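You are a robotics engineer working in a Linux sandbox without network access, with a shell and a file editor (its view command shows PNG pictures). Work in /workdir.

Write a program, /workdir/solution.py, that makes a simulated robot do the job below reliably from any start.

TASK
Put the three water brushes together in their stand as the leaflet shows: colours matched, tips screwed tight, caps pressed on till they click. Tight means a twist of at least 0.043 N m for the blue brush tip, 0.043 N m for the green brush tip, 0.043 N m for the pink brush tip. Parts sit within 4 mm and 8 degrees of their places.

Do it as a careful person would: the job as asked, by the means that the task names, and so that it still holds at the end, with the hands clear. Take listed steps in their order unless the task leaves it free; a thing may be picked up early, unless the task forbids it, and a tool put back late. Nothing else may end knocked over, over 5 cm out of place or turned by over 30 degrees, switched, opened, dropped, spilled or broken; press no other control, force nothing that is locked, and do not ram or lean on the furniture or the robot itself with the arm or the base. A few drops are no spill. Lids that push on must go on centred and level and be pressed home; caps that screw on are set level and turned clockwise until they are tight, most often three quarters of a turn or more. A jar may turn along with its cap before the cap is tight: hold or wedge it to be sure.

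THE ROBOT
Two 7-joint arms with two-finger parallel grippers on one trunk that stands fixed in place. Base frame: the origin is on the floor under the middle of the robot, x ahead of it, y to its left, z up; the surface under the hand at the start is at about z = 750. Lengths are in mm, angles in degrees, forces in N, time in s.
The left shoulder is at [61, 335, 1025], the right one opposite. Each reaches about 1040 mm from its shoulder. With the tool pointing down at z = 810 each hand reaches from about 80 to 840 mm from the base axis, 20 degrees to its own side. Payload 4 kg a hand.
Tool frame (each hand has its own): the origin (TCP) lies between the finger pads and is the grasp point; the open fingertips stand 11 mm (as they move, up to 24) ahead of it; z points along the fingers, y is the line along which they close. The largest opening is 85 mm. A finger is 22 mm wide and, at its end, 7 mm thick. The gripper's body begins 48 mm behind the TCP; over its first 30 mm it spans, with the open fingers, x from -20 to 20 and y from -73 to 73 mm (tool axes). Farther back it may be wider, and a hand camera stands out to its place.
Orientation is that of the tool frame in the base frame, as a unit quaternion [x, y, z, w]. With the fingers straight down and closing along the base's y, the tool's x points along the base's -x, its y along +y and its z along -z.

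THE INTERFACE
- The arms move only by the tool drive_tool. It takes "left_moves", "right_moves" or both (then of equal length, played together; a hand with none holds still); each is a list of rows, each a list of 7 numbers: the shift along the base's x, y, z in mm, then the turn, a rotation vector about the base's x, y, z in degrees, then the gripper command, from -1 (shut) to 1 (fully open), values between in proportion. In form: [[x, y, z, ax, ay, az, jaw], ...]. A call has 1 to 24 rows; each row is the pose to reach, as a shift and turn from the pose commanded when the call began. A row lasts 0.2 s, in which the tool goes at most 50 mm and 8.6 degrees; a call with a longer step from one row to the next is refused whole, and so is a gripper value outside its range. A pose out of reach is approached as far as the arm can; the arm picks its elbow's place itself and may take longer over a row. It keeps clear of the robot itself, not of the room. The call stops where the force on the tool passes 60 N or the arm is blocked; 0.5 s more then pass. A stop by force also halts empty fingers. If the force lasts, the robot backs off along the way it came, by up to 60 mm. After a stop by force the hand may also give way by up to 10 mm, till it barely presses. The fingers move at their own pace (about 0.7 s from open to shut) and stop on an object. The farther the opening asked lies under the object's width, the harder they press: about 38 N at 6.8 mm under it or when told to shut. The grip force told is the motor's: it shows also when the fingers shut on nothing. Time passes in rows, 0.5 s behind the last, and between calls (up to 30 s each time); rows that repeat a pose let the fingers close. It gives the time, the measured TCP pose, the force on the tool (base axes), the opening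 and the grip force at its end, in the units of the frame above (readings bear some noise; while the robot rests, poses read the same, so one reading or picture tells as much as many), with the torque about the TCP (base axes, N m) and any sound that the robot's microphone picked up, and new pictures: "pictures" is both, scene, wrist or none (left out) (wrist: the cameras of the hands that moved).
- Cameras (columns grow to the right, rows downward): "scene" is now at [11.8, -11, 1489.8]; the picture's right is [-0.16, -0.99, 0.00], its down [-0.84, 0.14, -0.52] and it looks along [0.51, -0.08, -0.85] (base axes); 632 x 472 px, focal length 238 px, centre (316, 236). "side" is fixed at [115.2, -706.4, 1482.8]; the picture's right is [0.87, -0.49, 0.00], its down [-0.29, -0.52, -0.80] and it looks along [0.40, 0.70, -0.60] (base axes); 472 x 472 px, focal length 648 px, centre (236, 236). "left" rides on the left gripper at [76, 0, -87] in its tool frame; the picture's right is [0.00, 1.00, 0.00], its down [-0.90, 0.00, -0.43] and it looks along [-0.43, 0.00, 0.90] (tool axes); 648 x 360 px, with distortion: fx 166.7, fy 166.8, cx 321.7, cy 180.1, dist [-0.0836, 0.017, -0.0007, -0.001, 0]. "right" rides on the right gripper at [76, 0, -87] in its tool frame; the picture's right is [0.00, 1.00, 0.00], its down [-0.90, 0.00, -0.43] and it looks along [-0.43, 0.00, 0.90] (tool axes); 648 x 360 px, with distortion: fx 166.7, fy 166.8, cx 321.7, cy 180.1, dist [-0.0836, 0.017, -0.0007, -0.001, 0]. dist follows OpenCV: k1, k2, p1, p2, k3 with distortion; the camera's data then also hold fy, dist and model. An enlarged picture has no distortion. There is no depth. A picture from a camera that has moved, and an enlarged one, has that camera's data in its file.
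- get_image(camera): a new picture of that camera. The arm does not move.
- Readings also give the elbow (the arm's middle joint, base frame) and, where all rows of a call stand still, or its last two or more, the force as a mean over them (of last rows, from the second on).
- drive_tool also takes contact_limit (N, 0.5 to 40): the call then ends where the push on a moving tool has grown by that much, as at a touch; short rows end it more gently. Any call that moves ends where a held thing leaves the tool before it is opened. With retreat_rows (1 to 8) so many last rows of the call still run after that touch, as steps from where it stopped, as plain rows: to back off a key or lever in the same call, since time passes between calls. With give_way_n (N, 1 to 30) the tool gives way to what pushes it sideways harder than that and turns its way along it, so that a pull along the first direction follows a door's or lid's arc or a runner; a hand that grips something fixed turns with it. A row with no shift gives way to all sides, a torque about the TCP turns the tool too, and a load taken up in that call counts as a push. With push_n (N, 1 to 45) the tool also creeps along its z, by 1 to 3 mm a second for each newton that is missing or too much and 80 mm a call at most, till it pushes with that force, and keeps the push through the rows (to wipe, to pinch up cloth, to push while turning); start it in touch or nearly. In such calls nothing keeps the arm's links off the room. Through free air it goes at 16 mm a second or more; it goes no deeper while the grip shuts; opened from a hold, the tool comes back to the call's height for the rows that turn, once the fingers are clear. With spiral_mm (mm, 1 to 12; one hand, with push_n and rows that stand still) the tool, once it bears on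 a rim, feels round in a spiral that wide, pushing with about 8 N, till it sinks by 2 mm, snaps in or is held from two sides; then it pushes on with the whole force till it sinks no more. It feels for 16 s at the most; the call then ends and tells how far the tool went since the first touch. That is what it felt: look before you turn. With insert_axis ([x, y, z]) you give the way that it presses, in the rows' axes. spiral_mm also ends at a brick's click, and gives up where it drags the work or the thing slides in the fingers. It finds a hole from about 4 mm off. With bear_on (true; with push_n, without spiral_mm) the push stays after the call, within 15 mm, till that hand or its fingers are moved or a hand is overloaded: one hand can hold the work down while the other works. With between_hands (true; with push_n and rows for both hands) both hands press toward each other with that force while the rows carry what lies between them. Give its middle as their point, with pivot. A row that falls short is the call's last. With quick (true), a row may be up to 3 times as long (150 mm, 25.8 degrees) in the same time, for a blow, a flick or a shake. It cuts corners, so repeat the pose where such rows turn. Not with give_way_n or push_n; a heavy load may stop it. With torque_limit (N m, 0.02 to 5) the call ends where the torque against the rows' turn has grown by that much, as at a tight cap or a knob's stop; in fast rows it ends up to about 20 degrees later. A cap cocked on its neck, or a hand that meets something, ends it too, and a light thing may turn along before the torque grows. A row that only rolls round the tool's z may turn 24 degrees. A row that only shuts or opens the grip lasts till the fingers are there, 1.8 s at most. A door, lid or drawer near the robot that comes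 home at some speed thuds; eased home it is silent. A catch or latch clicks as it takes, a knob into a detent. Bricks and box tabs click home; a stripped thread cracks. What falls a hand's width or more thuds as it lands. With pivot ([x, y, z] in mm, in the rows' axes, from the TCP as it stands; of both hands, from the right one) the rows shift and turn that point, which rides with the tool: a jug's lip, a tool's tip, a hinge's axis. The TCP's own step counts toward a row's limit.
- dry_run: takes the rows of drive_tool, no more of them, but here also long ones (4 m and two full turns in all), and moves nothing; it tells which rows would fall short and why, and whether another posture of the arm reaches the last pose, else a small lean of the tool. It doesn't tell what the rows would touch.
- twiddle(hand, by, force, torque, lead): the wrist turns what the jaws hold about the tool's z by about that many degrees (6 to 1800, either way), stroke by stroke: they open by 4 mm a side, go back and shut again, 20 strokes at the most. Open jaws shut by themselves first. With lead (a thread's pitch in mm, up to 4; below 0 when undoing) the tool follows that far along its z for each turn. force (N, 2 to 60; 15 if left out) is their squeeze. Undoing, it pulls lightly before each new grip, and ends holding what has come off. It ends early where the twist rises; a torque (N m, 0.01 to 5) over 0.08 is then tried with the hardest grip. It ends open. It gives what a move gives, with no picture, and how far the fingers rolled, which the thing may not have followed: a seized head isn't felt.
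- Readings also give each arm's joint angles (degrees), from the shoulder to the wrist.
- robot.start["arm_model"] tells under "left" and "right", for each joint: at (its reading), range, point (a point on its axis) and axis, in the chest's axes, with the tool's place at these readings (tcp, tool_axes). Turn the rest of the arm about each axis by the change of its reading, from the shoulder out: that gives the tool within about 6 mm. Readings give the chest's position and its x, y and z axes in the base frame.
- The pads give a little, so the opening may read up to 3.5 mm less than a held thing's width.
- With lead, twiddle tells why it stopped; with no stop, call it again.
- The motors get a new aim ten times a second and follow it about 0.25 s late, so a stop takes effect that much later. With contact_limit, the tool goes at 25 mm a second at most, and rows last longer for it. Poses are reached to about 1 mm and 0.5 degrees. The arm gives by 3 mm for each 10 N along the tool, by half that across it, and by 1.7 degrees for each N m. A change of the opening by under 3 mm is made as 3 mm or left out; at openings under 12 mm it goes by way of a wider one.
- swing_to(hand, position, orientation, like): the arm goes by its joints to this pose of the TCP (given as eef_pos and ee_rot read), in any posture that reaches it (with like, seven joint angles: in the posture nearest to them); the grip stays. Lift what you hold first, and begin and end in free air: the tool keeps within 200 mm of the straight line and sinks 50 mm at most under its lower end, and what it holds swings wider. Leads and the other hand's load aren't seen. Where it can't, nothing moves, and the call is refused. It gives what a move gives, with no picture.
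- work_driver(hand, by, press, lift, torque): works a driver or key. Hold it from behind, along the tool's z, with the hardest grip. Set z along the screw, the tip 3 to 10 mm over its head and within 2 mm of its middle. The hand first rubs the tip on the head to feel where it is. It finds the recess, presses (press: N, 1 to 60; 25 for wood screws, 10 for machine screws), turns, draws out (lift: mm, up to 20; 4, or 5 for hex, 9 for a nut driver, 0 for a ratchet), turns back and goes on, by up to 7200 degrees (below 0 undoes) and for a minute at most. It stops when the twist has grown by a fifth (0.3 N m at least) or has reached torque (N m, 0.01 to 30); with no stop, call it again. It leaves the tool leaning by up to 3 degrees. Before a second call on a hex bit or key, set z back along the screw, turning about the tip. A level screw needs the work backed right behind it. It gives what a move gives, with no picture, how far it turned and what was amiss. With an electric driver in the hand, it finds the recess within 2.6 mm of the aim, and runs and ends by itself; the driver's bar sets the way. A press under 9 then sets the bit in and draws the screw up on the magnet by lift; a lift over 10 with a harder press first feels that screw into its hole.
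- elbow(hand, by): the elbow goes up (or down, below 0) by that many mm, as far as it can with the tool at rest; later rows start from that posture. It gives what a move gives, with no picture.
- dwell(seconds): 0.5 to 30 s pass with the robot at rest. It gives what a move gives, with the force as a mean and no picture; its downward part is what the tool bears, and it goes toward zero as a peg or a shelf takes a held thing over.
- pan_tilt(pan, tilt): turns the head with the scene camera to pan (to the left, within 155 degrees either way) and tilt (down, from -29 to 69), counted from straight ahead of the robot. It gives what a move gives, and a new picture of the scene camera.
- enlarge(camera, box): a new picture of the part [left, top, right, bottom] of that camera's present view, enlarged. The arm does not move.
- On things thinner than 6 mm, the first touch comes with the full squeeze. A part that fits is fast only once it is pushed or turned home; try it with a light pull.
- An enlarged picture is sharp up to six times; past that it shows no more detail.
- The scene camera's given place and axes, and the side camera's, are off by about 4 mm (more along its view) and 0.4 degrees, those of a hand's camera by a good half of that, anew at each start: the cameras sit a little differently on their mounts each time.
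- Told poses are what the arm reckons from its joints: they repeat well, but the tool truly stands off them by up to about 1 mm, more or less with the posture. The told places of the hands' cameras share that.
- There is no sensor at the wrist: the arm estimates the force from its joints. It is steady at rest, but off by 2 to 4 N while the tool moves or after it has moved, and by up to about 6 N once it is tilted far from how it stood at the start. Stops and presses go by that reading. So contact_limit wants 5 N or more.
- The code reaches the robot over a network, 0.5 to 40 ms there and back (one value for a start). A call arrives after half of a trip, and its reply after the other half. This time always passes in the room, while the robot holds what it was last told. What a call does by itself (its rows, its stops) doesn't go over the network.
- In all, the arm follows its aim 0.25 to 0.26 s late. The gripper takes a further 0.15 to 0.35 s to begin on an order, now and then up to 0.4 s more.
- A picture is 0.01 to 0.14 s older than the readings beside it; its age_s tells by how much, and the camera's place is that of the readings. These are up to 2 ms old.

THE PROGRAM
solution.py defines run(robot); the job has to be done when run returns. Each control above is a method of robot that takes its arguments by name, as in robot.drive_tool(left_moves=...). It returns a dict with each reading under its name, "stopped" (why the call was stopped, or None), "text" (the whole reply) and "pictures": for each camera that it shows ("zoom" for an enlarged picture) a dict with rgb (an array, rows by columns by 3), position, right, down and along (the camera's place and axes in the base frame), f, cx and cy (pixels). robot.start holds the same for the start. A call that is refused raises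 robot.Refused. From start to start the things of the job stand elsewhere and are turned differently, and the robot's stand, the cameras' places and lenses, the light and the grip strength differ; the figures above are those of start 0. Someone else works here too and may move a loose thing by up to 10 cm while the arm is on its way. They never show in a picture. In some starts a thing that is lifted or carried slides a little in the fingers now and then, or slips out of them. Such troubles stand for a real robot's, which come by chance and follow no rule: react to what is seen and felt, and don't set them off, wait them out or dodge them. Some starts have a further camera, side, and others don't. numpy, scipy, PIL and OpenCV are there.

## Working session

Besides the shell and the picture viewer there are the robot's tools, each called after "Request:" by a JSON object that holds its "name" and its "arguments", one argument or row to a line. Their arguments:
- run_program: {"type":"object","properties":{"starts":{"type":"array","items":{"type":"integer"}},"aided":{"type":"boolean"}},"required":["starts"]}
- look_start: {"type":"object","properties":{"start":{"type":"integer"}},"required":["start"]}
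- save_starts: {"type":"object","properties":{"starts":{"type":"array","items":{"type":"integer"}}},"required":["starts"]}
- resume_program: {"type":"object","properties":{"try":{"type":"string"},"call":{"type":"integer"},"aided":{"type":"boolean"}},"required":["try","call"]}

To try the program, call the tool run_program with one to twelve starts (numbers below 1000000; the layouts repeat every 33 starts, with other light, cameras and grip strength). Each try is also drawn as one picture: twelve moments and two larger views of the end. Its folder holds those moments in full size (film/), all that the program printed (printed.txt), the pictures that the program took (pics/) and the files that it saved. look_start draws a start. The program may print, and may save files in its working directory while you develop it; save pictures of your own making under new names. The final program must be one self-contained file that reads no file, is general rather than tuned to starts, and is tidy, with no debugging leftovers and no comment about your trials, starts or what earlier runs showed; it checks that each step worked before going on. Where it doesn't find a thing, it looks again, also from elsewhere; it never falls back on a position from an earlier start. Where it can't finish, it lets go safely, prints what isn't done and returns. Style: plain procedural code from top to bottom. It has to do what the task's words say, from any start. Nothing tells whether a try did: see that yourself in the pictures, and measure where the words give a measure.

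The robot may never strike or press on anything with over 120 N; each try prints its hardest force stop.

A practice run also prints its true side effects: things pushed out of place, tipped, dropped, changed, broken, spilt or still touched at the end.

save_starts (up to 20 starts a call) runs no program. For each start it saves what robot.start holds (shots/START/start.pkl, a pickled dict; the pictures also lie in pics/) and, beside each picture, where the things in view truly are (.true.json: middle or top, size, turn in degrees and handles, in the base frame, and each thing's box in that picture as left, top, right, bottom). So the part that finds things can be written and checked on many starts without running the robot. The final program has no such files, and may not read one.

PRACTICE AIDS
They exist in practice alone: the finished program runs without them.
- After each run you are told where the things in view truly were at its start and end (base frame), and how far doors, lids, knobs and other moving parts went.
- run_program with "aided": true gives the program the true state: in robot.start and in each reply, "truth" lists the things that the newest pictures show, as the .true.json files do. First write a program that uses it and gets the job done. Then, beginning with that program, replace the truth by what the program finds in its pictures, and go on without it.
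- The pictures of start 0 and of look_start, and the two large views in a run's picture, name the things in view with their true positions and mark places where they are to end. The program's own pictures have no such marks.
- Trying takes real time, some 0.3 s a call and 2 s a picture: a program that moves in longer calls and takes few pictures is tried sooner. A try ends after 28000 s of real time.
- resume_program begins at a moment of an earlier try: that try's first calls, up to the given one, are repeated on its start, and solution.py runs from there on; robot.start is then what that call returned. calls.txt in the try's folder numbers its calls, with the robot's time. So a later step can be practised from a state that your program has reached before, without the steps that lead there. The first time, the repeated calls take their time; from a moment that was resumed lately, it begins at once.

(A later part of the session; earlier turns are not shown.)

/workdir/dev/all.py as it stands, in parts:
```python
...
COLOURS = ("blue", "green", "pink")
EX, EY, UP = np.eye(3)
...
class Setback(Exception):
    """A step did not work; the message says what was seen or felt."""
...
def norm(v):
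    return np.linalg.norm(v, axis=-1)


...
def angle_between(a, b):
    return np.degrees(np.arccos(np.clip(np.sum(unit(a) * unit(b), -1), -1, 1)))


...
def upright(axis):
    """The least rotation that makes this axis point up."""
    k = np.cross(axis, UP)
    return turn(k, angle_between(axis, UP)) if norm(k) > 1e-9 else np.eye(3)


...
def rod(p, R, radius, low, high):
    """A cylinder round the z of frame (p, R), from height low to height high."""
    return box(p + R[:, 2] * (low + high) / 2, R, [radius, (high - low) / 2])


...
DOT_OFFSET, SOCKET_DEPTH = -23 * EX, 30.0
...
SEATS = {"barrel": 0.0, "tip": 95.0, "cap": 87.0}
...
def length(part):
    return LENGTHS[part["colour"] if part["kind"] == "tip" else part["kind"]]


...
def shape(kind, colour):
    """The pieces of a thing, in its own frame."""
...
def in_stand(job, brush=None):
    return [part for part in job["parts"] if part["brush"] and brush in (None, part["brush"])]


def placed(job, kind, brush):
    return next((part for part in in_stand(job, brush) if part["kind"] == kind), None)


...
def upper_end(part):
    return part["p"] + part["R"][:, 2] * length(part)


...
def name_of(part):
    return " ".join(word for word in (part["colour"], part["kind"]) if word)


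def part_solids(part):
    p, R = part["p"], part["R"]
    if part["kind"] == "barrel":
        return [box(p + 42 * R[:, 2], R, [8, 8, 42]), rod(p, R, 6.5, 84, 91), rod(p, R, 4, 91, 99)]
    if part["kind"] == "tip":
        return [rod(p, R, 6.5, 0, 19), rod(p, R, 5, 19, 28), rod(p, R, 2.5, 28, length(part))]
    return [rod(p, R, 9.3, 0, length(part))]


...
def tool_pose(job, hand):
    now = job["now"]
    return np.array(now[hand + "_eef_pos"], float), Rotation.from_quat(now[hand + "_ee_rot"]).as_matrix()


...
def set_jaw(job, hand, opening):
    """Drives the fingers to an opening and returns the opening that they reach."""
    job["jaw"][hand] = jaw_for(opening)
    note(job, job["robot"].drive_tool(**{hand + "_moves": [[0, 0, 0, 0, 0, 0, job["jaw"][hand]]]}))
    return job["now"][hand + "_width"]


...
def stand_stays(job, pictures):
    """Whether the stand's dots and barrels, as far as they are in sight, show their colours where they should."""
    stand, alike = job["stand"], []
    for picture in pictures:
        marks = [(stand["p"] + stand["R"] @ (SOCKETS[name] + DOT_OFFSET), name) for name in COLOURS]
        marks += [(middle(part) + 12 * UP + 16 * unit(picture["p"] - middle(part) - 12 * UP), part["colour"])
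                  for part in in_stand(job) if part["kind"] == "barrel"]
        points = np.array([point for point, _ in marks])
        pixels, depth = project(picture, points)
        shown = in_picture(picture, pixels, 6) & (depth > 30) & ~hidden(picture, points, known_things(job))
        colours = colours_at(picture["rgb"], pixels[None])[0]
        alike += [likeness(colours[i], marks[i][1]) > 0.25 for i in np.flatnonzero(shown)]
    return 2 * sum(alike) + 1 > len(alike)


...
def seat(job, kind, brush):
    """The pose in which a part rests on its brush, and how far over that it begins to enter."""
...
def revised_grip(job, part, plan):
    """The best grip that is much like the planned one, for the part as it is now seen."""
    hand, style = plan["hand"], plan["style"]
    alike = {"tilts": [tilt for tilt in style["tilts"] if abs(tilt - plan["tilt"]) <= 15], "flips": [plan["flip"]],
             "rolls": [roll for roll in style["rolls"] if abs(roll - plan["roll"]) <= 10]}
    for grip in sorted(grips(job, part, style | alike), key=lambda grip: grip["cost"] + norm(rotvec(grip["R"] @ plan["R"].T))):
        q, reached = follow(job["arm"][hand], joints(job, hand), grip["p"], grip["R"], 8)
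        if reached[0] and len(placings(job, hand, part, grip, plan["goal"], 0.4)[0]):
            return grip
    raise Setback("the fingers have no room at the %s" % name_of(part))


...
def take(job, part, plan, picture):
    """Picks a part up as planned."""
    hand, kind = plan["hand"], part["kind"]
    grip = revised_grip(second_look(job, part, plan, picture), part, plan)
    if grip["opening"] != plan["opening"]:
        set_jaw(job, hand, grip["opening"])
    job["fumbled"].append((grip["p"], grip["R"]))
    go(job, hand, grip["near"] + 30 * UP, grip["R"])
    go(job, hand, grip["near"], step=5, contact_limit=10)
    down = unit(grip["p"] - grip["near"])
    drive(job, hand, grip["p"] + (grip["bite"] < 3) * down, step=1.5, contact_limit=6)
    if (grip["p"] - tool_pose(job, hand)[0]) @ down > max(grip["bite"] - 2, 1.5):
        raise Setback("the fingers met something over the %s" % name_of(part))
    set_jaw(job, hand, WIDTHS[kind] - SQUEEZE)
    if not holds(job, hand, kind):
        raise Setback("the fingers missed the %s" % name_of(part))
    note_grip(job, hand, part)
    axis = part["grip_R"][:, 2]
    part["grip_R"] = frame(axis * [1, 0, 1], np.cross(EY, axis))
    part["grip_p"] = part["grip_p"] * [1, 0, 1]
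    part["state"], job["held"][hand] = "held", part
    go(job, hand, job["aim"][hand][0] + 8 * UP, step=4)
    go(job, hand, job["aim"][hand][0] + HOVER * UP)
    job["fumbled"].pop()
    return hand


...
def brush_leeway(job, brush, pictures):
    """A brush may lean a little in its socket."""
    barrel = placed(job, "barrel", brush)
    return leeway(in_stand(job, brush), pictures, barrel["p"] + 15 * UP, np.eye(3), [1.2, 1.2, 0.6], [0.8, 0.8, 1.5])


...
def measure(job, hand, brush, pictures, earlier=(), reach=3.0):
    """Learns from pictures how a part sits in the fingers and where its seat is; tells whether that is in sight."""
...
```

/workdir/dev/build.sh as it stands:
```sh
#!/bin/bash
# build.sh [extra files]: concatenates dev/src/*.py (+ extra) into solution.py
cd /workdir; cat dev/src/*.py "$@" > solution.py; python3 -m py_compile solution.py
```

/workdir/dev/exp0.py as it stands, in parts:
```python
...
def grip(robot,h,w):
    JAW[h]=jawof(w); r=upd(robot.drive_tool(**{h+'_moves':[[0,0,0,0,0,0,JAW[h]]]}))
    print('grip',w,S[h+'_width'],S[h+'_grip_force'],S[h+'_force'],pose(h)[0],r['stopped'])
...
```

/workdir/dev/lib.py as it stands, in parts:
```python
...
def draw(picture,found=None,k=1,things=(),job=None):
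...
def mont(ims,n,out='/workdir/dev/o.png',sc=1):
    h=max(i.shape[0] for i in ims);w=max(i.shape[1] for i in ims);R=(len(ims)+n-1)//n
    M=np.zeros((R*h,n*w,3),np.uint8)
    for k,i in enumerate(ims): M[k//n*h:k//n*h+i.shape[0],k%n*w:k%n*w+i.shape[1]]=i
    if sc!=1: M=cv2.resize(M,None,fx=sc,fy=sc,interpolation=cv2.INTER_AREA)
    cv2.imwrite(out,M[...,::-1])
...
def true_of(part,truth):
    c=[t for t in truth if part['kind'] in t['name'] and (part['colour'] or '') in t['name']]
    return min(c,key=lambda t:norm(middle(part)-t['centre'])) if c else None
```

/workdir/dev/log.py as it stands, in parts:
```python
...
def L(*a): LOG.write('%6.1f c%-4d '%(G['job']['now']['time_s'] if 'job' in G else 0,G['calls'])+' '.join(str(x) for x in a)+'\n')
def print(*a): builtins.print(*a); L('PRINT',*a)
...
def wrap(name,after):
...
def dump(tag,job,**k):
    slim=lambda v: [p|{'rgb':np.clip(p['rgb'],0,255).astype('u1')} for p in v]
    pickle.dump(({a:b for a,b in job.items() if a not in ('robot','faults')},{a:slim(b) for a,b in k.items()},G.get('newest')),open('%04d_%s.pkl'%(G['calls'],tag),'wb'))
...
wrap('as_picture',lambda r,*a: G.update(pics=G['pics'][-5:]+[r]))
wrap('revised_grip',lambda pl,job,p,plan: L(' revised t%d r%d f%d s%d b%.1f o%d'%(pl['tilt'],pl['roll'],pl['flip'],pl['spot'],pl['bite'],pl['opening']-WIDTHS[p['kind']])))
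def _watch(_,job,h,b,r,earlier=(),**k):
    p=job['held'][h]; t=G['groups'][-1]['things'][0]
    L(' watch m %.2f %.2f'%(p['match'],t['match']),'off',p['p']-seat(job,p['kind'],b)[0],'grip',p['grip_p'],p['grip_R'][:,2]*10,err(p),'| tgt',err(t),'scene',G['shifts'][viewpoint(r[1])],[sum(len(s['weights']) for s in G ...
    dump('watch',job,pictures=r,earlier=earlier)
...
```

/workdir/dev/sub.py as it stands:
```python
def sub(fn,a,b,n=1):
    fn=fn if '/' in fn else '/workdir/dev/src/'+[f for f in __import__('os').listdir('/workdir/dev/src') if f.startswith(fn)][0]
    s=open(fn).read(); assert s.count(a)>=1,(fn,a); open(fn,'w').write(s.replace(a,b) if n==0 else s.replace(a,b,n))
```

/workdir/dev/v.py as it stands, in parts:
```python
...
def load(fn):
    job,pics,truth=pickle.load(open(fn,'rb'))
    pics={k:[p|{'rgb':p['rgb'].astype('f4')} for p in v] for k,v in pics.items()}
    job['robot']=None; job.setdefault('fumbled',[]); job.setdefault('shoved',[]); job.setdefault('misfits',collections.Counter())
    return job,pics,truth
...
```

```bash
cd /workdir && cat dev/sub.py && cat dev/v.py && cat dev/lib.py | head -60 && cat dev/t33.py && grep -n "watch m\|set on\|DONE\|check" runs/037_start66/log.txt | cut -c1-260 | sed -n 1,70p
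```

```text
def sub(fn,a,b,n=1):
    fn=fn if '/' in fn else '/workdir/dev/src/'+[f for f in __import__('os').listdir('/workdir/dev/src') if f.startswith(fn)][0]
    s=open(fn).read(); assert s.count(a)>=1,(fn,a); open(fn,'w').write(s.replace(a,b) if n==0 else s.replace(a,b,n))
# v.py dumpfile [k]: draws the pictures of a dump with the model outlines
import sys
exec(open('/workdir/dev/lib.py').read())
def load(fn):
    job,pics,truth=pickle.load(open(fn,'rb'))
    pics={k:[p|{'rgb':p['rgb'].astype('f4')} for p in v] for k,v in pics.items()}
    job['robot']=None; job.setdefault('fumbled',[]); job.setdefault('shoved',[]); job.setdefault('misfits',collections.Counter())
    return job,pics,truth
if __name__=='__main__':
    ims=[]
    for fn in sys.argv[1:]:
        job,pics,truth=load(fn)
        for p in pics['pictures'][-2:]:
            ims.append(draw(p,things=job['parts'],job=job))
    mont(ims,2)
# dev helpers: exec'd on top of the concatenated sources
import glob,pickle,json,time,sys,os
src=''.join(open(f).read() for f in sorted(glob.glob('/workdir/dev/src/*.py')))
exec(compile(src,'/workdir/dev/all.py','exec')); open('/workdir/dev/all.py','w').write(src)
np.set_printoptions(precision=2,suppress=True,linewidth=200)
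def offline_job(s):
    st=pickle.load(open(f'/workdir/shots/{s}/start.pkl','rb'))
    job=dict(robot=None,now={},held={},table_z=750.,board=None,stand=None,parts=[],cameras={},heard='',parked={})
    note(job,st); job['arm']={h:learn_arm(st,h) for h in HANDS}
    for c in ('scene','left','right'): learn_camera(job,c,st['pictures'][c])
    return job
def loadshot(fn):
    d=json.load(open(fn[:-4]+'.json')); d['rgb']=cv2.imread(fn)[...,::-1].copy(); return d
def pic(job,cam,shot,balls=False):
    p=as_picture(job,cam,shot)
    if not balls: p['balls']=np.zeros((0,4))
    return p
def draw(picture,found=None,k=1,things=(),job=None):
    im=cv2.resize(np.clip(picture['rgb'],0,255).astype('u1'),None,fx=k,fy=k,interpolation=cv2.INTER_CUBIC)
    for s in found or []:
        if s['picture'] is picture:
            for px,w in zip(s['pixels'],s['weights']):
                q=(px+.5)*k-.5
                cv2.circle(im,(int(q[0]*16),int(q[1]*16)),12,(255,int(255*min(1,w*1.3)),0),-1,cv2.LINE_AA,4)
    for t in things:
        for so in shape(t['kind'],t['colour']):
            P,n=outline(picture,t,so,known_things(job) if job else [t])
            for px in project(picture,P)[0]:
                q=(px+.5)*k-.5; cv2.circle(im,(int(q[0]*16),int(q[1]*16)),12,(0,255,255),-1,cv2.LINE_AA,4)
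    return im
def mont(ims,n,out='/workdir/dev/o.png',sc=1):
    h=max(i.shape[0] for i in ims);w=max(i.shape[1] for i in ims);R=(len(ims)+n-1)//n
    M=np.zeros((R*h,n*w,3),np.uint8)
    for k,i in enumerate(ims): M[k//n*h:k//n*h+i.shape[0],k%n*w:k%n*w+i.shape[1]]=i
    if sc!=1: M=cv2.resize(M,None,fx=sc,fy=sc,interpolation=cv2.INTER_AREA)
    cv2.imwrite(out,M[...,::-1])
def text(im,t,y=14): cv2.putText(im,str(t),(3,y),0,.5,(255,255,0),1); return im
def loadjob(s,pat='runs/*_start%d/job.pkl'):
    job,views,T,truth=pickle.load(open(sorted(glob.glob(pat%s))[-1],'rb'))
    views=[(k,p|{'rgb':p['rgb'].astype('f4')}) for k,p in views]
    job['robot']=None; job.setdefault('fumbled',[])
    return job,views,truth
def true_of(part,truth):
    c=[t for t in truth if part['kind'] in t['name'] and (part['colour'] or '') in t['name']]
    return min(c,key=lambda t:norm(middle(part)-t['centre'])) if c else None
import glob,re,collections
import numpy as np
rows=[]
for f in sorted(glob.glob('runs/0[23]*/log.txt')):
    if int(f[5:8])<25: continue
    L=open(f).read().split('\n'); cur=None
    for l in L:
        m=re.search(r'taken (\w+ )?(barrel|tip|cap) ',l)
        if m: cur={'f':f,'kind':m[2],'w':[],'t':l[:14]}
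        elif cur is not None and ' watch m' in l:
            c=eval(l[l.rindex('['):]); t=re.search(r'tilt (\d+)/(\d+)',l)
            cur['w'].append((c,t and int(t[2])))
        elif cur is not None and ('set on' in l or 'PRINT' in l):
            cur['ok']='set on' in l; cur['why']=l[-60:]
            if len(cur['w'])>=3: rows.append(cur)
            cur=None
st=collections.defaultdict(list)
for r in rows:
    c=r['w'][1][0]; b=0 if c[2]==0 else 1 if c[2]<20 else 2 if c[2]<40 else 3
    st[r['kind'],b].append(((len(r['w'])-1)//2,r['ok'],r['w'][1][1]))
    if len(r['w'])>3: print(r['f'],r['t'],r['kind'],c,(len(r['w'])-1)//2,r['ok'],[w[1] for w in r['w'][:5]])
for k in sorted(st): v=st[k]; print(k,len(v),'first try',sum(a==1 and o for a,o,_ in v),'failed',sum(not o for a,o,_ in v),'tilt',np.bincount([t for _,_,t in v if t is not None]))
19: 112.3 c72    watch m 0.76 0.86 off [-53.1  35.5  65.8] grip [-43.4  -0.6  53. ] [ 8.6 -0.  -5.1] err[ 0.7 -1.   0.7] tilt 1/1 | tgt err[ 0.7 -1.1  0.3] tilt 0/0 scene [-2.  -3.5 -1.1] [103, 82, 103, 182]
20: 114.9 c76    watch m 0.77 0.86 off [ 0.2 -0.4 37. ] grip [-43.1  -0.8  53. ] [ 8.6 -0.  -5.1] err[ 1.  -1.4 -0. ] tilt 0/0 | tgt err[ 1.  -1.2  0.5] tilt 0/0 scene [-1.6 -3.5 -1.2] [102, 87, 98, 176]
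21: 119.3 c80    watch m 0.75 0.85 off [0.1 0.  0.7] grip [-43.2  -0.7  52.5] [ 8.6 -0.1 -5. ] err[ 1.  -1.3  0.7] tilt 0/0 | tgt err[ 0.9 -1.2  0.4] tilt 0/0 scene [-1.7 -3.5 -1.3] [88, 130, 67, 162]
22: 122.6 c82   set on green
23: 122.6 c84    check green ['0.85'] err[ 1.4 -1.4  0.4] tilt 0/0
24: 122.6 c84   DONE barrel green
30: 152.5 c105   watch m 0.69 0.85 off [-53.6  33.  118.8] grip [-43.9  -0.5  53.8] [ 8.6 -0.  -5.1] err[ 0.6 -1.8 -0.1] tilt 0/0 | tgt err[-0.1 -2.2  0.6] tilt 0/0 scene [-2.2 -4.5 -1.3] [105, 82, 114, 140]
31: 156.4 c109   watch m 0.76 0.85 off [-0.4  0.1 38. ] grip [-42.9  -0.6  53.2] [ 8.6 -0.  -5.1] err[ 1.1 -1.6  0.8] tilt 0/0 | tgt err[ 0.4 -1.4  0.3] tilt 0/0 scene [-1.7 -3.7 -1.9] [110, 127, 99, 162]
33: 161.5 c113   watch m 0.75 0.83 off [0.2 0.6 0.1] grip [-43.6  -0.6  52.9] [ 8.6 -0.  -5.1] err[ 0.4 -1.2  0.2] tilt 0/0 | tgt err[ 0.1 -1.6  0.6] tilt 0/0 scene [-2.  -3.8 -1.6] [89, 166, 66, 152]
34: 165.2 c115  set on blue
35: 165.2 c117   check blue ['0.86'] err[ 0.9 -0.7  0.3] tilt 0/0
36: 165.2 c117  DONE barrel blue
42: 203.9 c140   watch m 0.78 0.86 off [ 54.2 -34.2 121.1] grip [-50.2  -0.6  43.5] [ 9.4  0.1 -3.5] err[0.2 1.8 0.9] tilt 1/1 | tgt err[0.5 0.6 0.3] tilt 0/0 scene [-2.3 -1.6 -1. ] [106, 54, 95, 160]
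43: 208.3 c144   watch m 0.77 0.86 off [ 1.3 -0.3 36.9] grip [-50.5  -0.5  43.5] [ 9.4  0.  -3.5] err[0.5 0.7 0.4] tilt 0/0 | tgt err[ 0.2  1.1 -0. ] tilt 0/0 scene [-2.9 -1.1 -0.8] [105, 92, 97, 159]
45: 213.6 c148   watch m 0.78 0.87 off [0.1 0.  1. ] grip [-50.5  -0.7  44.3] [ 9.4  0.1 -3.5] err[0.4 1.5 0.5] tilt 0/0 | tgt err[0.2 1.6 0. ] tilt 0/0 scene [-3.  -0.6 -0.7] [88, 123, 65, 148]
46: 217.4 c150  set on pink
47: 217.4 c152   check pink ['0.82'] err[ 0.3  1.3 -0.2] tilt 0/0
48: 217.4 c152  DONE barrel pink
54: 274.4 c179   watch m 0.71 0.84 off [ 55.1 -32.6  24.7] grip [ 1.3 -0.3 26.9] [ 8.6  0.1 -5.2] err[-0.1  1.6 -0.1] tilt 1/2 | tgt err[0.5 1.5 0.2] tilt 0/0 scene [-2.4 -0.5 -1.9] [93, 105, 40, 77]
55: 276.6 c183   watch m 0.75 0.83 off [-0.   0.8 11.3] grip [ 1.9 -0.4 26.6] [ 8.6  0.1 -5.2] err[0.7 2.  0.8] tilt 1/1 | tgt err[0.4 1.2 0.5] tilt 0/0 scene [-2.4 -0.9 -1.7] [80, 72, 39, 62]
57: 280.2 c187   watch m 0.73 0.81 off [-0.   0.5 -0.5] grip [ 1.4 -0.5 26.7] [ 8.6  0.2 -5.1] err[0.5 1.  0.2] tilt 0/0 | tgt err[0.3 1.4 0.7] tilt 0/0 scene [-2.1 -0.8 -1.7] [79, 41, 38, 46]
58: 282.4 c189  set on green
59: 289.6 c197   check green ['0.82', '0.75'] err[-0.1  0.8  0.8] tilt 1/0
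63: 395.2 c205   check green ['0.69', '0.74'] err[0.2 2.  1.8] tilt 0/0
64: 395.2 c205  DONE tip green
70: 430.1 c228   watch m 0.74 0.75 off [-46.3  46.9  61.8] grip [-7.8 -0.9 23.8] [ 9.9  0.2 -1.5] err[0.5 0.9 2.8] tilt 2/2 | tgt err[ 2.7  1.4 -0. ] tilt 1/0 scene [-0.2 -1.4 -0.6] [68, 4, 37, 74]
71: 433.1 c232   watch m 0.75 0.70 off [-0.   0.  11.5] grip [-7.7 -1.2 23.6] [ 9.9  0.1 -1.1] err[1.8 1.1 3.3] tilt 2/3 | tgt err[ 3.   1.7 -0.1] tilt 1/0 scene [-0.2 -1.1 -0.1] [62, 70, 34, 63]
73: 435.8 c236   watch m 0.70 0.66 off [-0.5 -0.1  7.5] grip [-7.5 -1.5 23.7] [ 9.9  0.2 -1.1] err[1.9 1.9 3.2] tilt 1/0 | tgt err[ 3.2  1.8 -0.3] tilt 2/0 scene [ 0.1 -0.9  0.1] [63, 67, 35, 57]
75: 445.1 c242   watch m 0.74 0.64 off [-1.   0.4  9.9] grip [-8.4 -1.5 24.6] [ 9.9  0.2 -1. ] err[1.3 1.2 1.9] tilt 1/1 | tgt err[3.4 1.1 0.1] tilt 2/0 scene [ 0.7 -1.8  0.6] [58, 62, 0, 0, 66, 104]
77: 448.0 c247   watch m 0.73 0.60 off [-0.8 -0.2  3.9] grip [-9.3 -1.2 25.4] [ 9.9  0.1 -1. ] err[ 1.1 -0.1  1.1] tilt 1/1 | tgt err[3.3 0.1 1.2] tilt 3/0 scene [ 1.5 -2.7  1.1] [61, 59, 0, 0, 65, 97]
78: 449.0 c251   watch m 0.77 0.59 off [-0.2 -0.2  9.9] grip [-9.4 -1.2 25.6] [ 9.9  0.1 -1. ] err[ 0.8 -0.1  0.8] tilt 0/0 | tgt err[3.2 0.1 2. ] tilt 4/0 scene [ 2.1 -2.6  1.6] [60, 61, 0, 0, 66, 116]
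80: 452.3 c256   watch m 0.69 0.69 off [ 6.1 -0.4  2.7] grip [-9.2 -1.  25.7] [ 9.9  0.  -1.1] err[1.3 0.2 1.2] tilt 1/1 | tgt err[0.7 0.4 2.5] tilt 2/0 scene [-0.1 -2.2 -0.1] [60, 45, 0, 0, 58, 115]
81: 453.5 c260   watch m 0.76 0.74 off [ 1.3  0.8 11.2] grip [-8.9 -1.2 25.5] [ 9.9  0.1 -1. ] err[1.  0.3 1.6] tilt 1/1 | tgt err[ 0.5 -0.2  2.3] tilt 1/0 scene [-0.7 -2.8 -0.7] [59, 66, 0, 0, 68, 121]
82: 457.0 c265   watch m 0.71 0.73 off [-3.1 -0.2 -3. ] grip [-10.1  -1.   26.4] [10.   0.1 -0.9] err[ 0.2 -0.7  0.3] tilt 0/1 | tgt err[ 2.5 -0.3  3.4] tilt 1/1 scene [ 0.6 -2.9  0.4] [65, 50, 0, 0, 63, 75]
83: 468.2 c269  set on blue
84: 474.9 c277   check blue ['0.83', '0.79'] err[-1.9  0.3  3.2] tilt 1/0
88: 591.2 c285   check blue ['0.77', '0.79'] err[-1.8 -0.6  3.9] tilt 1/0
89: 591.2 c285  DONE tip blue
95: 631.8 c310   watch m 0.75 0.80 off [ 59.2 -16.1  60.6] grip [-1.2 -0.4 27.1] [ 8.7  0.5 -4.8] err[0.7 1.5 0.2] tilt 3/3 | tgt err[1.3 1.9 0.2] tilt 0/0 scene [-1.9 -0.2 -1.7] [98, 75, 46, 73]
96: 634.9 c314   watch m 0.75 0.81 off [ 0.6  1.  10.4] grip [-0.6 -0.2 27.5] [ 8.7  0.5 -4.8] err[0.6 1.8 0.1] tilt 0/0 | tgt err[0.9 1.8 0.2] tilt 0/0 scene [-2.2 -0.3 -1.8] [85, 52, 43, 69]
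98: 638.4 c318   watch m 0.74 0.81 off [-0.3 -0.1 -0.2] grip [-0.9 -0.4 27.5] [ 8.8  0.4 -4.8] err[0.5 1.8 0.6] tilt 0/0 | tgt err[0.9 2.  0.3] tilt 0/0 scene [-2.3 -0.3 -1.7] [88, 37, 43, 49]
99: 641.0 c320  set on pink
100: 647.3 c328   check pink ['0.82', '0.75'] err[0.6 1.4 1. ] tilt 1/0
104: 755.0 c336   check pink ['0.70', '0.73'] err[1.3 1.5 1. ] tilt 0/0
105: 755.0 c336  DONE tip pink
111: 785.1 c360   watch m 0.83 0.72 off [ 53.2 -32.5  71.7] grip [-16.6  -0.5  41.2] [ 7.6  0.1 -6.5] err[-0.4  1.   1.5] tilt 1/1 | tgt err[0.2 1.7 0.8] tilt 0/0 scene [-1.9 -0.3 -1.3] [201, 49, 90, 55]
112: 788.2 c364   watch m 0.86 0.78 off [-0.3  0.7 54.8] grip [-16.1  -0.7  41.4] [ 7.6  0.1 -6.5] err[-0.2  2.2  1.8] tilt 0/0 | tgt err[0.1 1.5 1. ] tilt 0/0 scene [-2.  -0.5 -1. ] [188, 48, 90, 54]
113: 793.8 c368   watch m 0.87 0.80 off [ 0.   0.1 -0. ] grip [-16.1  -0.7  41.1] [ 7.6  0.1 -6.5] err[0.2 1.5 2.1] tilt 0/0 | tgt err[0.2 1.6 1.1] tilt 0/0 scene [-1.9 -0.5 -1. ] [199, 24, 82, 35]
114: 797.9 c370  set on green
115: 804.0 c378   check green ['0.77', '0.00', '0.86'] err[-0.7  1.9  2. ] tilt 0/0
117: 813.4 c385   check green ['0.75', '0.00', '0.85'] err[-1.   2.2  2.7] tilt 0/0
118: 813.4 c385  DONE cap green
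124: 863.5 c411   watch m 0.75 0.74 off [-32.   55.8  80.9] grip [-27.3  -0.4  32.1] [ 9.4  0.  -3.4] err[0.5 0.  2.7] tilt 1/2 | tgt err[ 0.4 -0.2  2.8] tilt 0/0 scene [-0.3 -2.3 -1. ] [191, 0, 100, 53]
125: 866.0 c415   watch m 0.76 0.80 off [ 0.3 -0.2 52.1] grip [-26.8  -0.9  32. ] [ 9.4  0.  -3.4] err[ 0.6 -0.2  2.6] tilt 0/1 | tgt err[ 0.4 -0.   2.5] tilt 0/0 scene [-0.9 -2.2 -0.1] [150, 47, 94, 54]
127: 871.6 c419   watch m 0.83 0.78 off [-0.   0.2 -0.5] grip [-27.   -0.9  32. ] [ 9.4  0.  -3.4] err[ 1.2 -0.1  2.9] tilt 0/0 | tgt err[ 0.5 -0.3  2.4] tilt 0/0 scene [-0.9 -2.4 -0.4] [176, 39, 87, 32]
128: 874.7 c421  set on blue
129: 881.0 c429   check blue ['0.67', '0.00', '0.81'] err[-0.9 -0.4  2.8] tilt 0/0
132: 891.8 c437   check blue ['0.66', '0.00', '0.81'] err[-1.2 -0.2  3. ] tilt 1/0
133: 891.8 c437  DONE cap blue
139: 933.2 c462   watch m 0.81 0.70 off [64.4  0.9 81.4] grip [-22.6   0.3  37.9] [ 8.7 -0.1 -5. ] err[0.2 0.3 1.9] tilt 0/0 | tgt err[0.8 1.6 0.6] tilt 0/0 scene [-1.1 -0.7 -1.6] [194, 9, 95, 52]
140: 935.8 c466   watch m 0.78 0.76 off [ 0.9  0.8 57.3] grip [-22.9   0.3  38.3] [ 8.7 -0.1 -5. ] err[-0.1  1.2  1. ] tilt 0/0 | tgt err[0.3 1.4 0.7] tilt 0/0 scene [-2.2 -0.8 -0.7] [172, 43, 97, 53]
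141: 941.7 c470   watch m 0.84 0.77 off [-0.1  0.3  0.1] grip [-22.7   0.4  38.6] [ 8.7 -0.1 -5. ] err[0.2 1.7 1.7] tilt 0/0 | tgt err[0.1 1.4 0.6] tilt 0/0 scene [-2.1 -0.8 -1.2] [194, 33, 89, 32]
142: 945.4 c472  set on pink
143: 950.8 c480   check pink ['0.75', '0.00', '0.85'] err[-0.5  1.7  1.7] tilt 0/0
147: 961.9 c488   check pink ['0.77', '0.00', '0.85'] err[-0.7  1.   2.5] tilt 1/0
148: 961.9 c488  DONE cap pink
```

```bash
cd /workdir && cat > dev/t40.py <<'EOF'
# replays the watch dumps of tips and caps with variants of brush_leeway
import sys,copy
from multiprocessing import Pool
__name__='x'
exec(open('/workdir/dev/v.py').read())
old=brush_leeway
def straight(z):
    def f(job,brush,pictures):
        barrel=placed(job,'barrel',brush); top,R=upper_end(barrel),upright(barrel['R'][:,2])
        to=np.r_[top[:2],job['stand']['p'][2]-SOCKET_DEPTH+99] if z else top
        for part in in_stand(job,brush): part['p'],part['R']=to+R@(part['p']-top),R@part['R']
        return old(job,brush,pictures)
    return f
VAR={'old':old,'lean':straight(0),'leanz':straight(1)}
def one(d):
    global brush_leeway
    cv2.setNumThreads(1)
    files=sorted(glob.glob(d+'/*_watch.pkl')); out=[]; carry={}; key0=None
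    for fn in files:
        job,pics,truth=load(fn)
        hand,part=next(iter(job['held'].items()))
        if part['kind']=='barrel' or not truth: continue
        brush=part['colour'] or min(COLOURS,key=lambda c:norm((placed(job,'barrel',c)['p']-part['p'])[:2]))
        first=not len(pics['earlier'])
        if first:
            carry={v:None for v in VAR}; n=0; continue
        n+=1
        row={'fn':fn,'kind':part['kind'],'n':n}
        for v,f in VAR.items():
            j=copy.deepcopy(job); p=j['held'][hand]
            if carry.get(v):
                for a,(pp,RR) in zip(in_stand(j,brush),carry[v][0]): a['p'],a['R']=pp,RR
                at,ax=tool_pose(j,hand); p['grip_p'],p['grip_R']=carry[v][1]; p['p'],p['R']=at+ax@p['grip_p'],ax@p['grip_R']
            brush_leeway=f
            try: measure(j,hand,brush,pics['pictures'],pics['earlier'])
            except Setback: row=None; break
            carry[v]=([(a['p'],a['R']) for a in in_stand(j,brush)],(p['grip_p'],p['grip_R']))
            b=placed(j,'barrel',brush); tb,tp=true_of(b,truth),true_of(p,truth)
            if tb is None or tp is None: row=None; break
            top=seat(j,p['kind'],brush)[0]-(np.array(tb['centre'])+(SEATS[p['kind']]-49.5)*UP)
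            low=p['p']-(np.array(tp['centre'])-length(p)/2*(UP if tp['tilt']<1 else p['R'][:,2]))
            row[v]=(low-top,angle_between(b['R'][:,2],UP))
        if row: out.append(row)
    return out
import __main__; __main__.one=one; one.__module__='__main__'
with Pool(os.cpu_count()) as P: rows=sum(P.map(one,sorted(glob.glob('runs/034_*')+glob.glob('runs/037_*'))),[])
pickle.dump(rows,open('/tmp/t40.pkl','wb'))
for kind in ('tip','cap'):
  for par in (1,0):
    for v in VAR:
        r=[x for x in rows if x['kind']==kind and x['n']%2==par]
        e=np.array([x[v][0] for x in r]); xy=norm(e[:,:2]); z=np.abs(e[:,2])
        print(kind,'over' if par else 'down',v,len(r),'xy',np.percentile(xy,[50,90,97,100]),'z',np.percentile(z,[50,90,97,100]),'lean',np.percentile([x[v][1] for x in r],[50,90,100]))
EOF
nproc; OMP_NUM_THREADS=1 timeout 560 python3 dev/t40.py
```

```text
2
tip over old 80 xy [0.55 1.09 3.41 5.28] z [0.26 1.1  1.81 3.96] lean [0.33 0.89 3.82]
tip over lean 80 xy [0.57 1.09 2.35 4.96] z [0.27 1.1  1.61 4.  ] lean [0.25 0.46 1.  ]
tip over leanz 80 xy [0.54 1.11 2.22 5.37] z [0.27 0.87 1.49 3.87] lean [0.26 0.48 1.  ]
tip down old 80 xy [0.38 1.16 3.34 5.51] z [0.27 0.66 1.35 4.08] lean [0.32 0.84 3.94]
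tip down lean 80 xy [0.39 1.13 2.82 5.01] z [0.28 0.66 1.36 4.  ] lean [0.27 0.45 0.94]
tip down leanz 80 xy [0.36 1.16 2.28 5.17] z [0.27 0.77 0.9  4.09] lean [0.26 0.46 0.94]
cap over old 78 xy [0.74 2.08 3.94 5.02] z [0.71 1.27 1.72 4.56] lean [0.38 0.59 1.17]
cap over lean 78 xy [0.72 2.04 4.01 5.08] z [0.7  1.27 1.78 4.56] lean [0.26 0.46 0.59]
cap over leanz 78 xy [0.71 2.16 3.87 4.93] z [0.77 1.26 1.73 4.74] lean [0.24 0.44 0.55]
cap down old 78 xy [0.66 1.64 4.31 5.7 ] z [0.79 1.51 1.75 4.37] lean [0.38 0.69 1.34]
cap down lean 78 xy [0.7  1.8  4.38 5.75] z [0.83 1.51 1.77 4.48] lean [0.26 0.44 1.03]
cap down leanz 78 xy [0.68 1.68 4.26 5.61] z [1.02 1.67 1.8  4.62] lean [0.23 0.43 0.94]
```

```bash
cd /workdir && python3 - <<'EOF'
import pickle,numpy as np
np.set_printoptions(precision=1,suppress=True)
rows=pickle.load(open('/tmp/t40.pkl','rb'))
for r in rows:
    if max(np.linalg.norm(r[v][0]) for v in ('old','leanz'))>2.3: print(r['fn'],r['kind'],r['n'],*[(r[v][0],round(float(r[v][1]),1)) for v in ('old','lean','leanz')])
EOF
```

```text
runs/034_start45/0443_watch.pkl cap 1 (array([ 3.5, -2.1, -0.6]), 0.5) (array([ 3.5, -2.2, -0.6]), 0.3) (array([ 3.4, -2.2, -0.2]), 0.3)
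runs/034_start45/0447_watch.pkl cap 2 (array([ 3.4, -2.7, -0.5]), 0.5) (array([ 3.5, -2.8, -0.5]), 0.3) (array([ 3.3, -2.8, -0.1]), 0.2)
runs/034_start45/0450_watch.pkl cap 3 (array([ 3. , -2.1, -0.9]), 0.5) (array([ 3.1, -2.1, -0.9]), 0.4) (array([ 2.9, -2.1, -0.4]), 0.2)
runs/034_start45/0454_watch.pkl cap 4 (array([ 2.9, -1.9, -0.6]), 0.5) (array([ 3. , -1.9, -0.6]), 0.4) (array([ 2.9, -1.9, -0.2]), 0.2)
runs/034_start45/0457_watch.pkl cap 5 (array([ 2.8, -2.6, -0.4]), 0.5) (array([ 2.9, -2.7, -0.4]), 0.3) (array([ 2.7, -2.7,  0. ]), 0.2)
runs/034_start45/0461_watch.pkl cap 6 (array([ 3.3, -1.7, -0.1]), 0.5) (array([ 3.3, -1.8, -0.1]), 0.3) (array([ 3.2, -1.8,  0.4]), 0.4)
runs/034_start45/0464_watch.pkl cap 7 (array([ 3.5, -1.9, -0. ]), 0.5) (array([ 3.5, -2. , -0. ]), 0.3) (array([ 3.4, -2. ,  0.5]), 0.2)
runs/034_start45/0468_watch.pkl cap 8 (array([ 3.2, -2.7, -0.2]), 0.5) (array([ 3.3, -2.7, -0.2]), 0.3) (array([ 3.1, -2.7,  0.3]), 0.2)
runs/034_start45/0471_watch.pkl cap 9 (array([ 3.1, -2.3, -1. ]), 0.5) (array([ 3.2, -2.3, -0.9]), 0.4) (array([ 3. , -2.3, -0.4]), 0.3)
runs/034_start45/0475_watch.pkl cap 10 (array([ 4.9, -2.9, -0.1]), 0.5) (array([ 5. , -2.9, -0. ]), 0.3) (array([ 4.8, -2.9,  0.5]), 0.2)
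runs/034_start45/0478_watch.pkl cap 11 (array([ 4.2, -2.8, -1.1]), 0.5) (array([ 4.2, -2.8, -1. ]), 0.4) (array([ 4. , -2.8, -0.5]), 0.3)
runs/034_start45/0482_watch.pkl cap 12 (array([ 4. , -2.9, -0.7]), 0.5) (array([ 4. , -2.9, -0.7]), 0.3) (array([ 3.8, -2.9, -0.1]), 0.2)
runs/034_start48/0521_watch.pkl cap 1 (array([ 1.8, -0.9,  1.2]), 0.7) (array([ 1.7, -0.9,  1.2]), 0.5) (array([ 1.6, -0.8,  0.9]), 0.4)
runs/034_start49/0832_watch.pkl cap 2 (array([ 3.3, -1.3,  0.3]), 0.7) (array([ 2.9, -1.1,  0.2]), 0.2) (array([ 2.9, -1.1,  0.2]), 0.3)
runs/034_start77/0514_watch.pkl cap 1 (array([1.8, 1.7, 1.1]), 0.5) (array([1.6, 1.5, 1. ]), 0.1) (array([1.7, 1.6, 1.1]), 0.1)
runs/037_start66/0232_watch.pkl tip 1 (array([-2.6, -0.8,  4. ]), 1.6) (array([-2.5, -0.8,  4. ]), 1.0) (array([-2.4, -0.8,  3.9]), 1.0)
runs/037_start66/0236_watch.pkl tip 2 (array([-2.9, -0.2,  4.1]), 2.0) (array([-2.6, -0.3,  4. ]), 0.1) (array([-2.7, -0.2,  4.1]), 0.1)
runs/037_start66/0242_watch.pkl tip 3 (array([-4.2,  0.2,  2.1]), 2.6) (array([-3.2,  0.2,  1.8]), 0.3) (array([-3.3,  0.2,  1.7]), 0.3)
runs/037_start66/0247_watch.pkl tip 4 (array([-5.5,  0.1, -0.2]), 3.4) (array([-5. ,  0. ,  0.1]), 0.6) (array([-5.2,  0.1,  0.1]), 0.8)
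runs/037_start66/0251_watch.pkl tip 5 (array([-5.3, -0.1, -1. ]), 3.8) (array([-5. ,  0. , -0.5]), 0.3) (array([-5.4,  0.1,  0. ]), 0.2)
runs/037_start66/0256_watch.pkl tip 6 (array([-5.5, -0.2, -1.5]), 3.9) (array([-4.6, -0.1, -1.5]), 0.0) (array([-5. , -0.1, -0.5]), 0.0)
runs/037_start66/0260_watch.pkl tip 7 (array([-3.8,  0.3, -2.5]), 3.7) (array([-1.6,  0.3, -2.9]), 0.4) (array([-1.6,  0.6,  1.1]), 0.4)
runs/037_start66/0265_watch.pkl tip 8 (array([-3.6, -0.4, -3.4]), 2.9) (array([-2.9, -0.4, -3.6]), 0.6) (array([-1.2, -0. ,  0.5]), 0.5)
runs/037_start67/0450_watch.pkl cap 1 (array([1.2, 0.9, 4.6]), 0.3) (array([1.2, 0.9, 4.6]), 0.3) (array([1.2, 0.8, 4.7]), 0.3)
runs/037_start67/0454_watch.pkl cap 2 (array([0.7, 0.3, 4.4]), 0.4) (array([0.7, 0.4, 4.5]), 0.4) (array([0.7, 0.4, 4.6]), 0.3)
runs/037_start74/0426_watch.pkl cap 2 (array([-2.1, -0.4, -1.1]), 1.0) (array([-2.5, -0.6, -1.1]), 1.0) (array([-2.3, -0.5, -1.2]), 0.9)
runs/037_start82/0477_watch.pkl cap 1 (array([ 2.2, -0.2,  0.3]), 1.2) (array([ 2.4, -0.2,  0.3]), 0.3) (array([ 2.4, -0.2,  0.2]), 0.3)
```

```bash
cd /workdir && cat > dev/t41.py <<'EOF'
import sys
__name__='x'
exec(open('/workdir/dev/v.py').read())
ims=[]
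for fn in sys.argv[1:]:
    job,pics,truth=load(fn)
    for p in pics['pictures']:
        im=draw(p,things=job['parts'],job=job); ims.append(cv2.resize(im,None,fx=520/im.shape[1],fy=520/im.shape[1]))
    while len(ims)%3: ims.append(np.zeros((10,10,3),'u1'))
mont(ims,3)
EOF
python3 dev/t41.py runs/037_start66/0232_watch.pkl runs/037_start66/0247_watch.pkl runs/037_start67/0450_watch.pkl
```

```text
(no output)
```

View /workdir/dev/o.png

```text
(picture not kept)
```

```bash
cd /workdir && python3 - <<'EOF'
exec(open('/workdir/dev/sub.py').read())
sub('15','rod(p, R, 6.5, 84, 91)','rod(p, R, 7, 84, 91)')
sub('60','return 2 * sum(alike) + 1 > len(alike)','return len(alike) < 2 or 2 * sum(alike) >= len(alike)')
sub('70','''for the part as it is now seen."""''','''for the part as it is now seen; or None."""''')
sub('70','''            return grip
    raise Setback("the fingers have no room at the %s" % name_of(part))
''','''            return grip
    return None
''')
sub('80','''    if grip["opening"] != plan["opening"]:
        set_jaw(job, hand, grip["opening"])
    job["fumbled"].append((grip["p"], grip["R"]))
''','''    job["fumbled"].append(((grip or plan)["p"], (grip or plan)["R"]))
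    if grip is None:
        raise Setback("the fingers have no room at the %s" % name_of(part))
    if grip["opening"] != plan["opening"]:
        set_jaw(job, hand, grip["opening"])
''')
sub('80','''    """A brush may lean a little in its socket."""
    barrel = placed(job, "barrel", brush)
''','''    """A brush may lean a little in its socket; a fit begins with it upright, under the place where its top was seen."""
    barrel = placed(job, "barrel", brush)
    foot, R = barrel["p"], upright(barrel["R"][:, 2])
    under = np.r_[upper_end(barrel)[:2], job["stand"]["p"][2] - SOCKET_DEPTH]
    for part in in_stand(job, brush):
        part["p"], part["R"] = under + R @ (part["p"] - foot), R @ part["R"]
''')
sub('/workdir/dev/log.py','''wrap('revised_grip',lambda pl,job,p,plan: L(''','''wrap('revised_grip',lambda pl,job,p,plan: pl and L(''')
EOF
dev/build.sh dev/log.py
```

```text
(no output)
```

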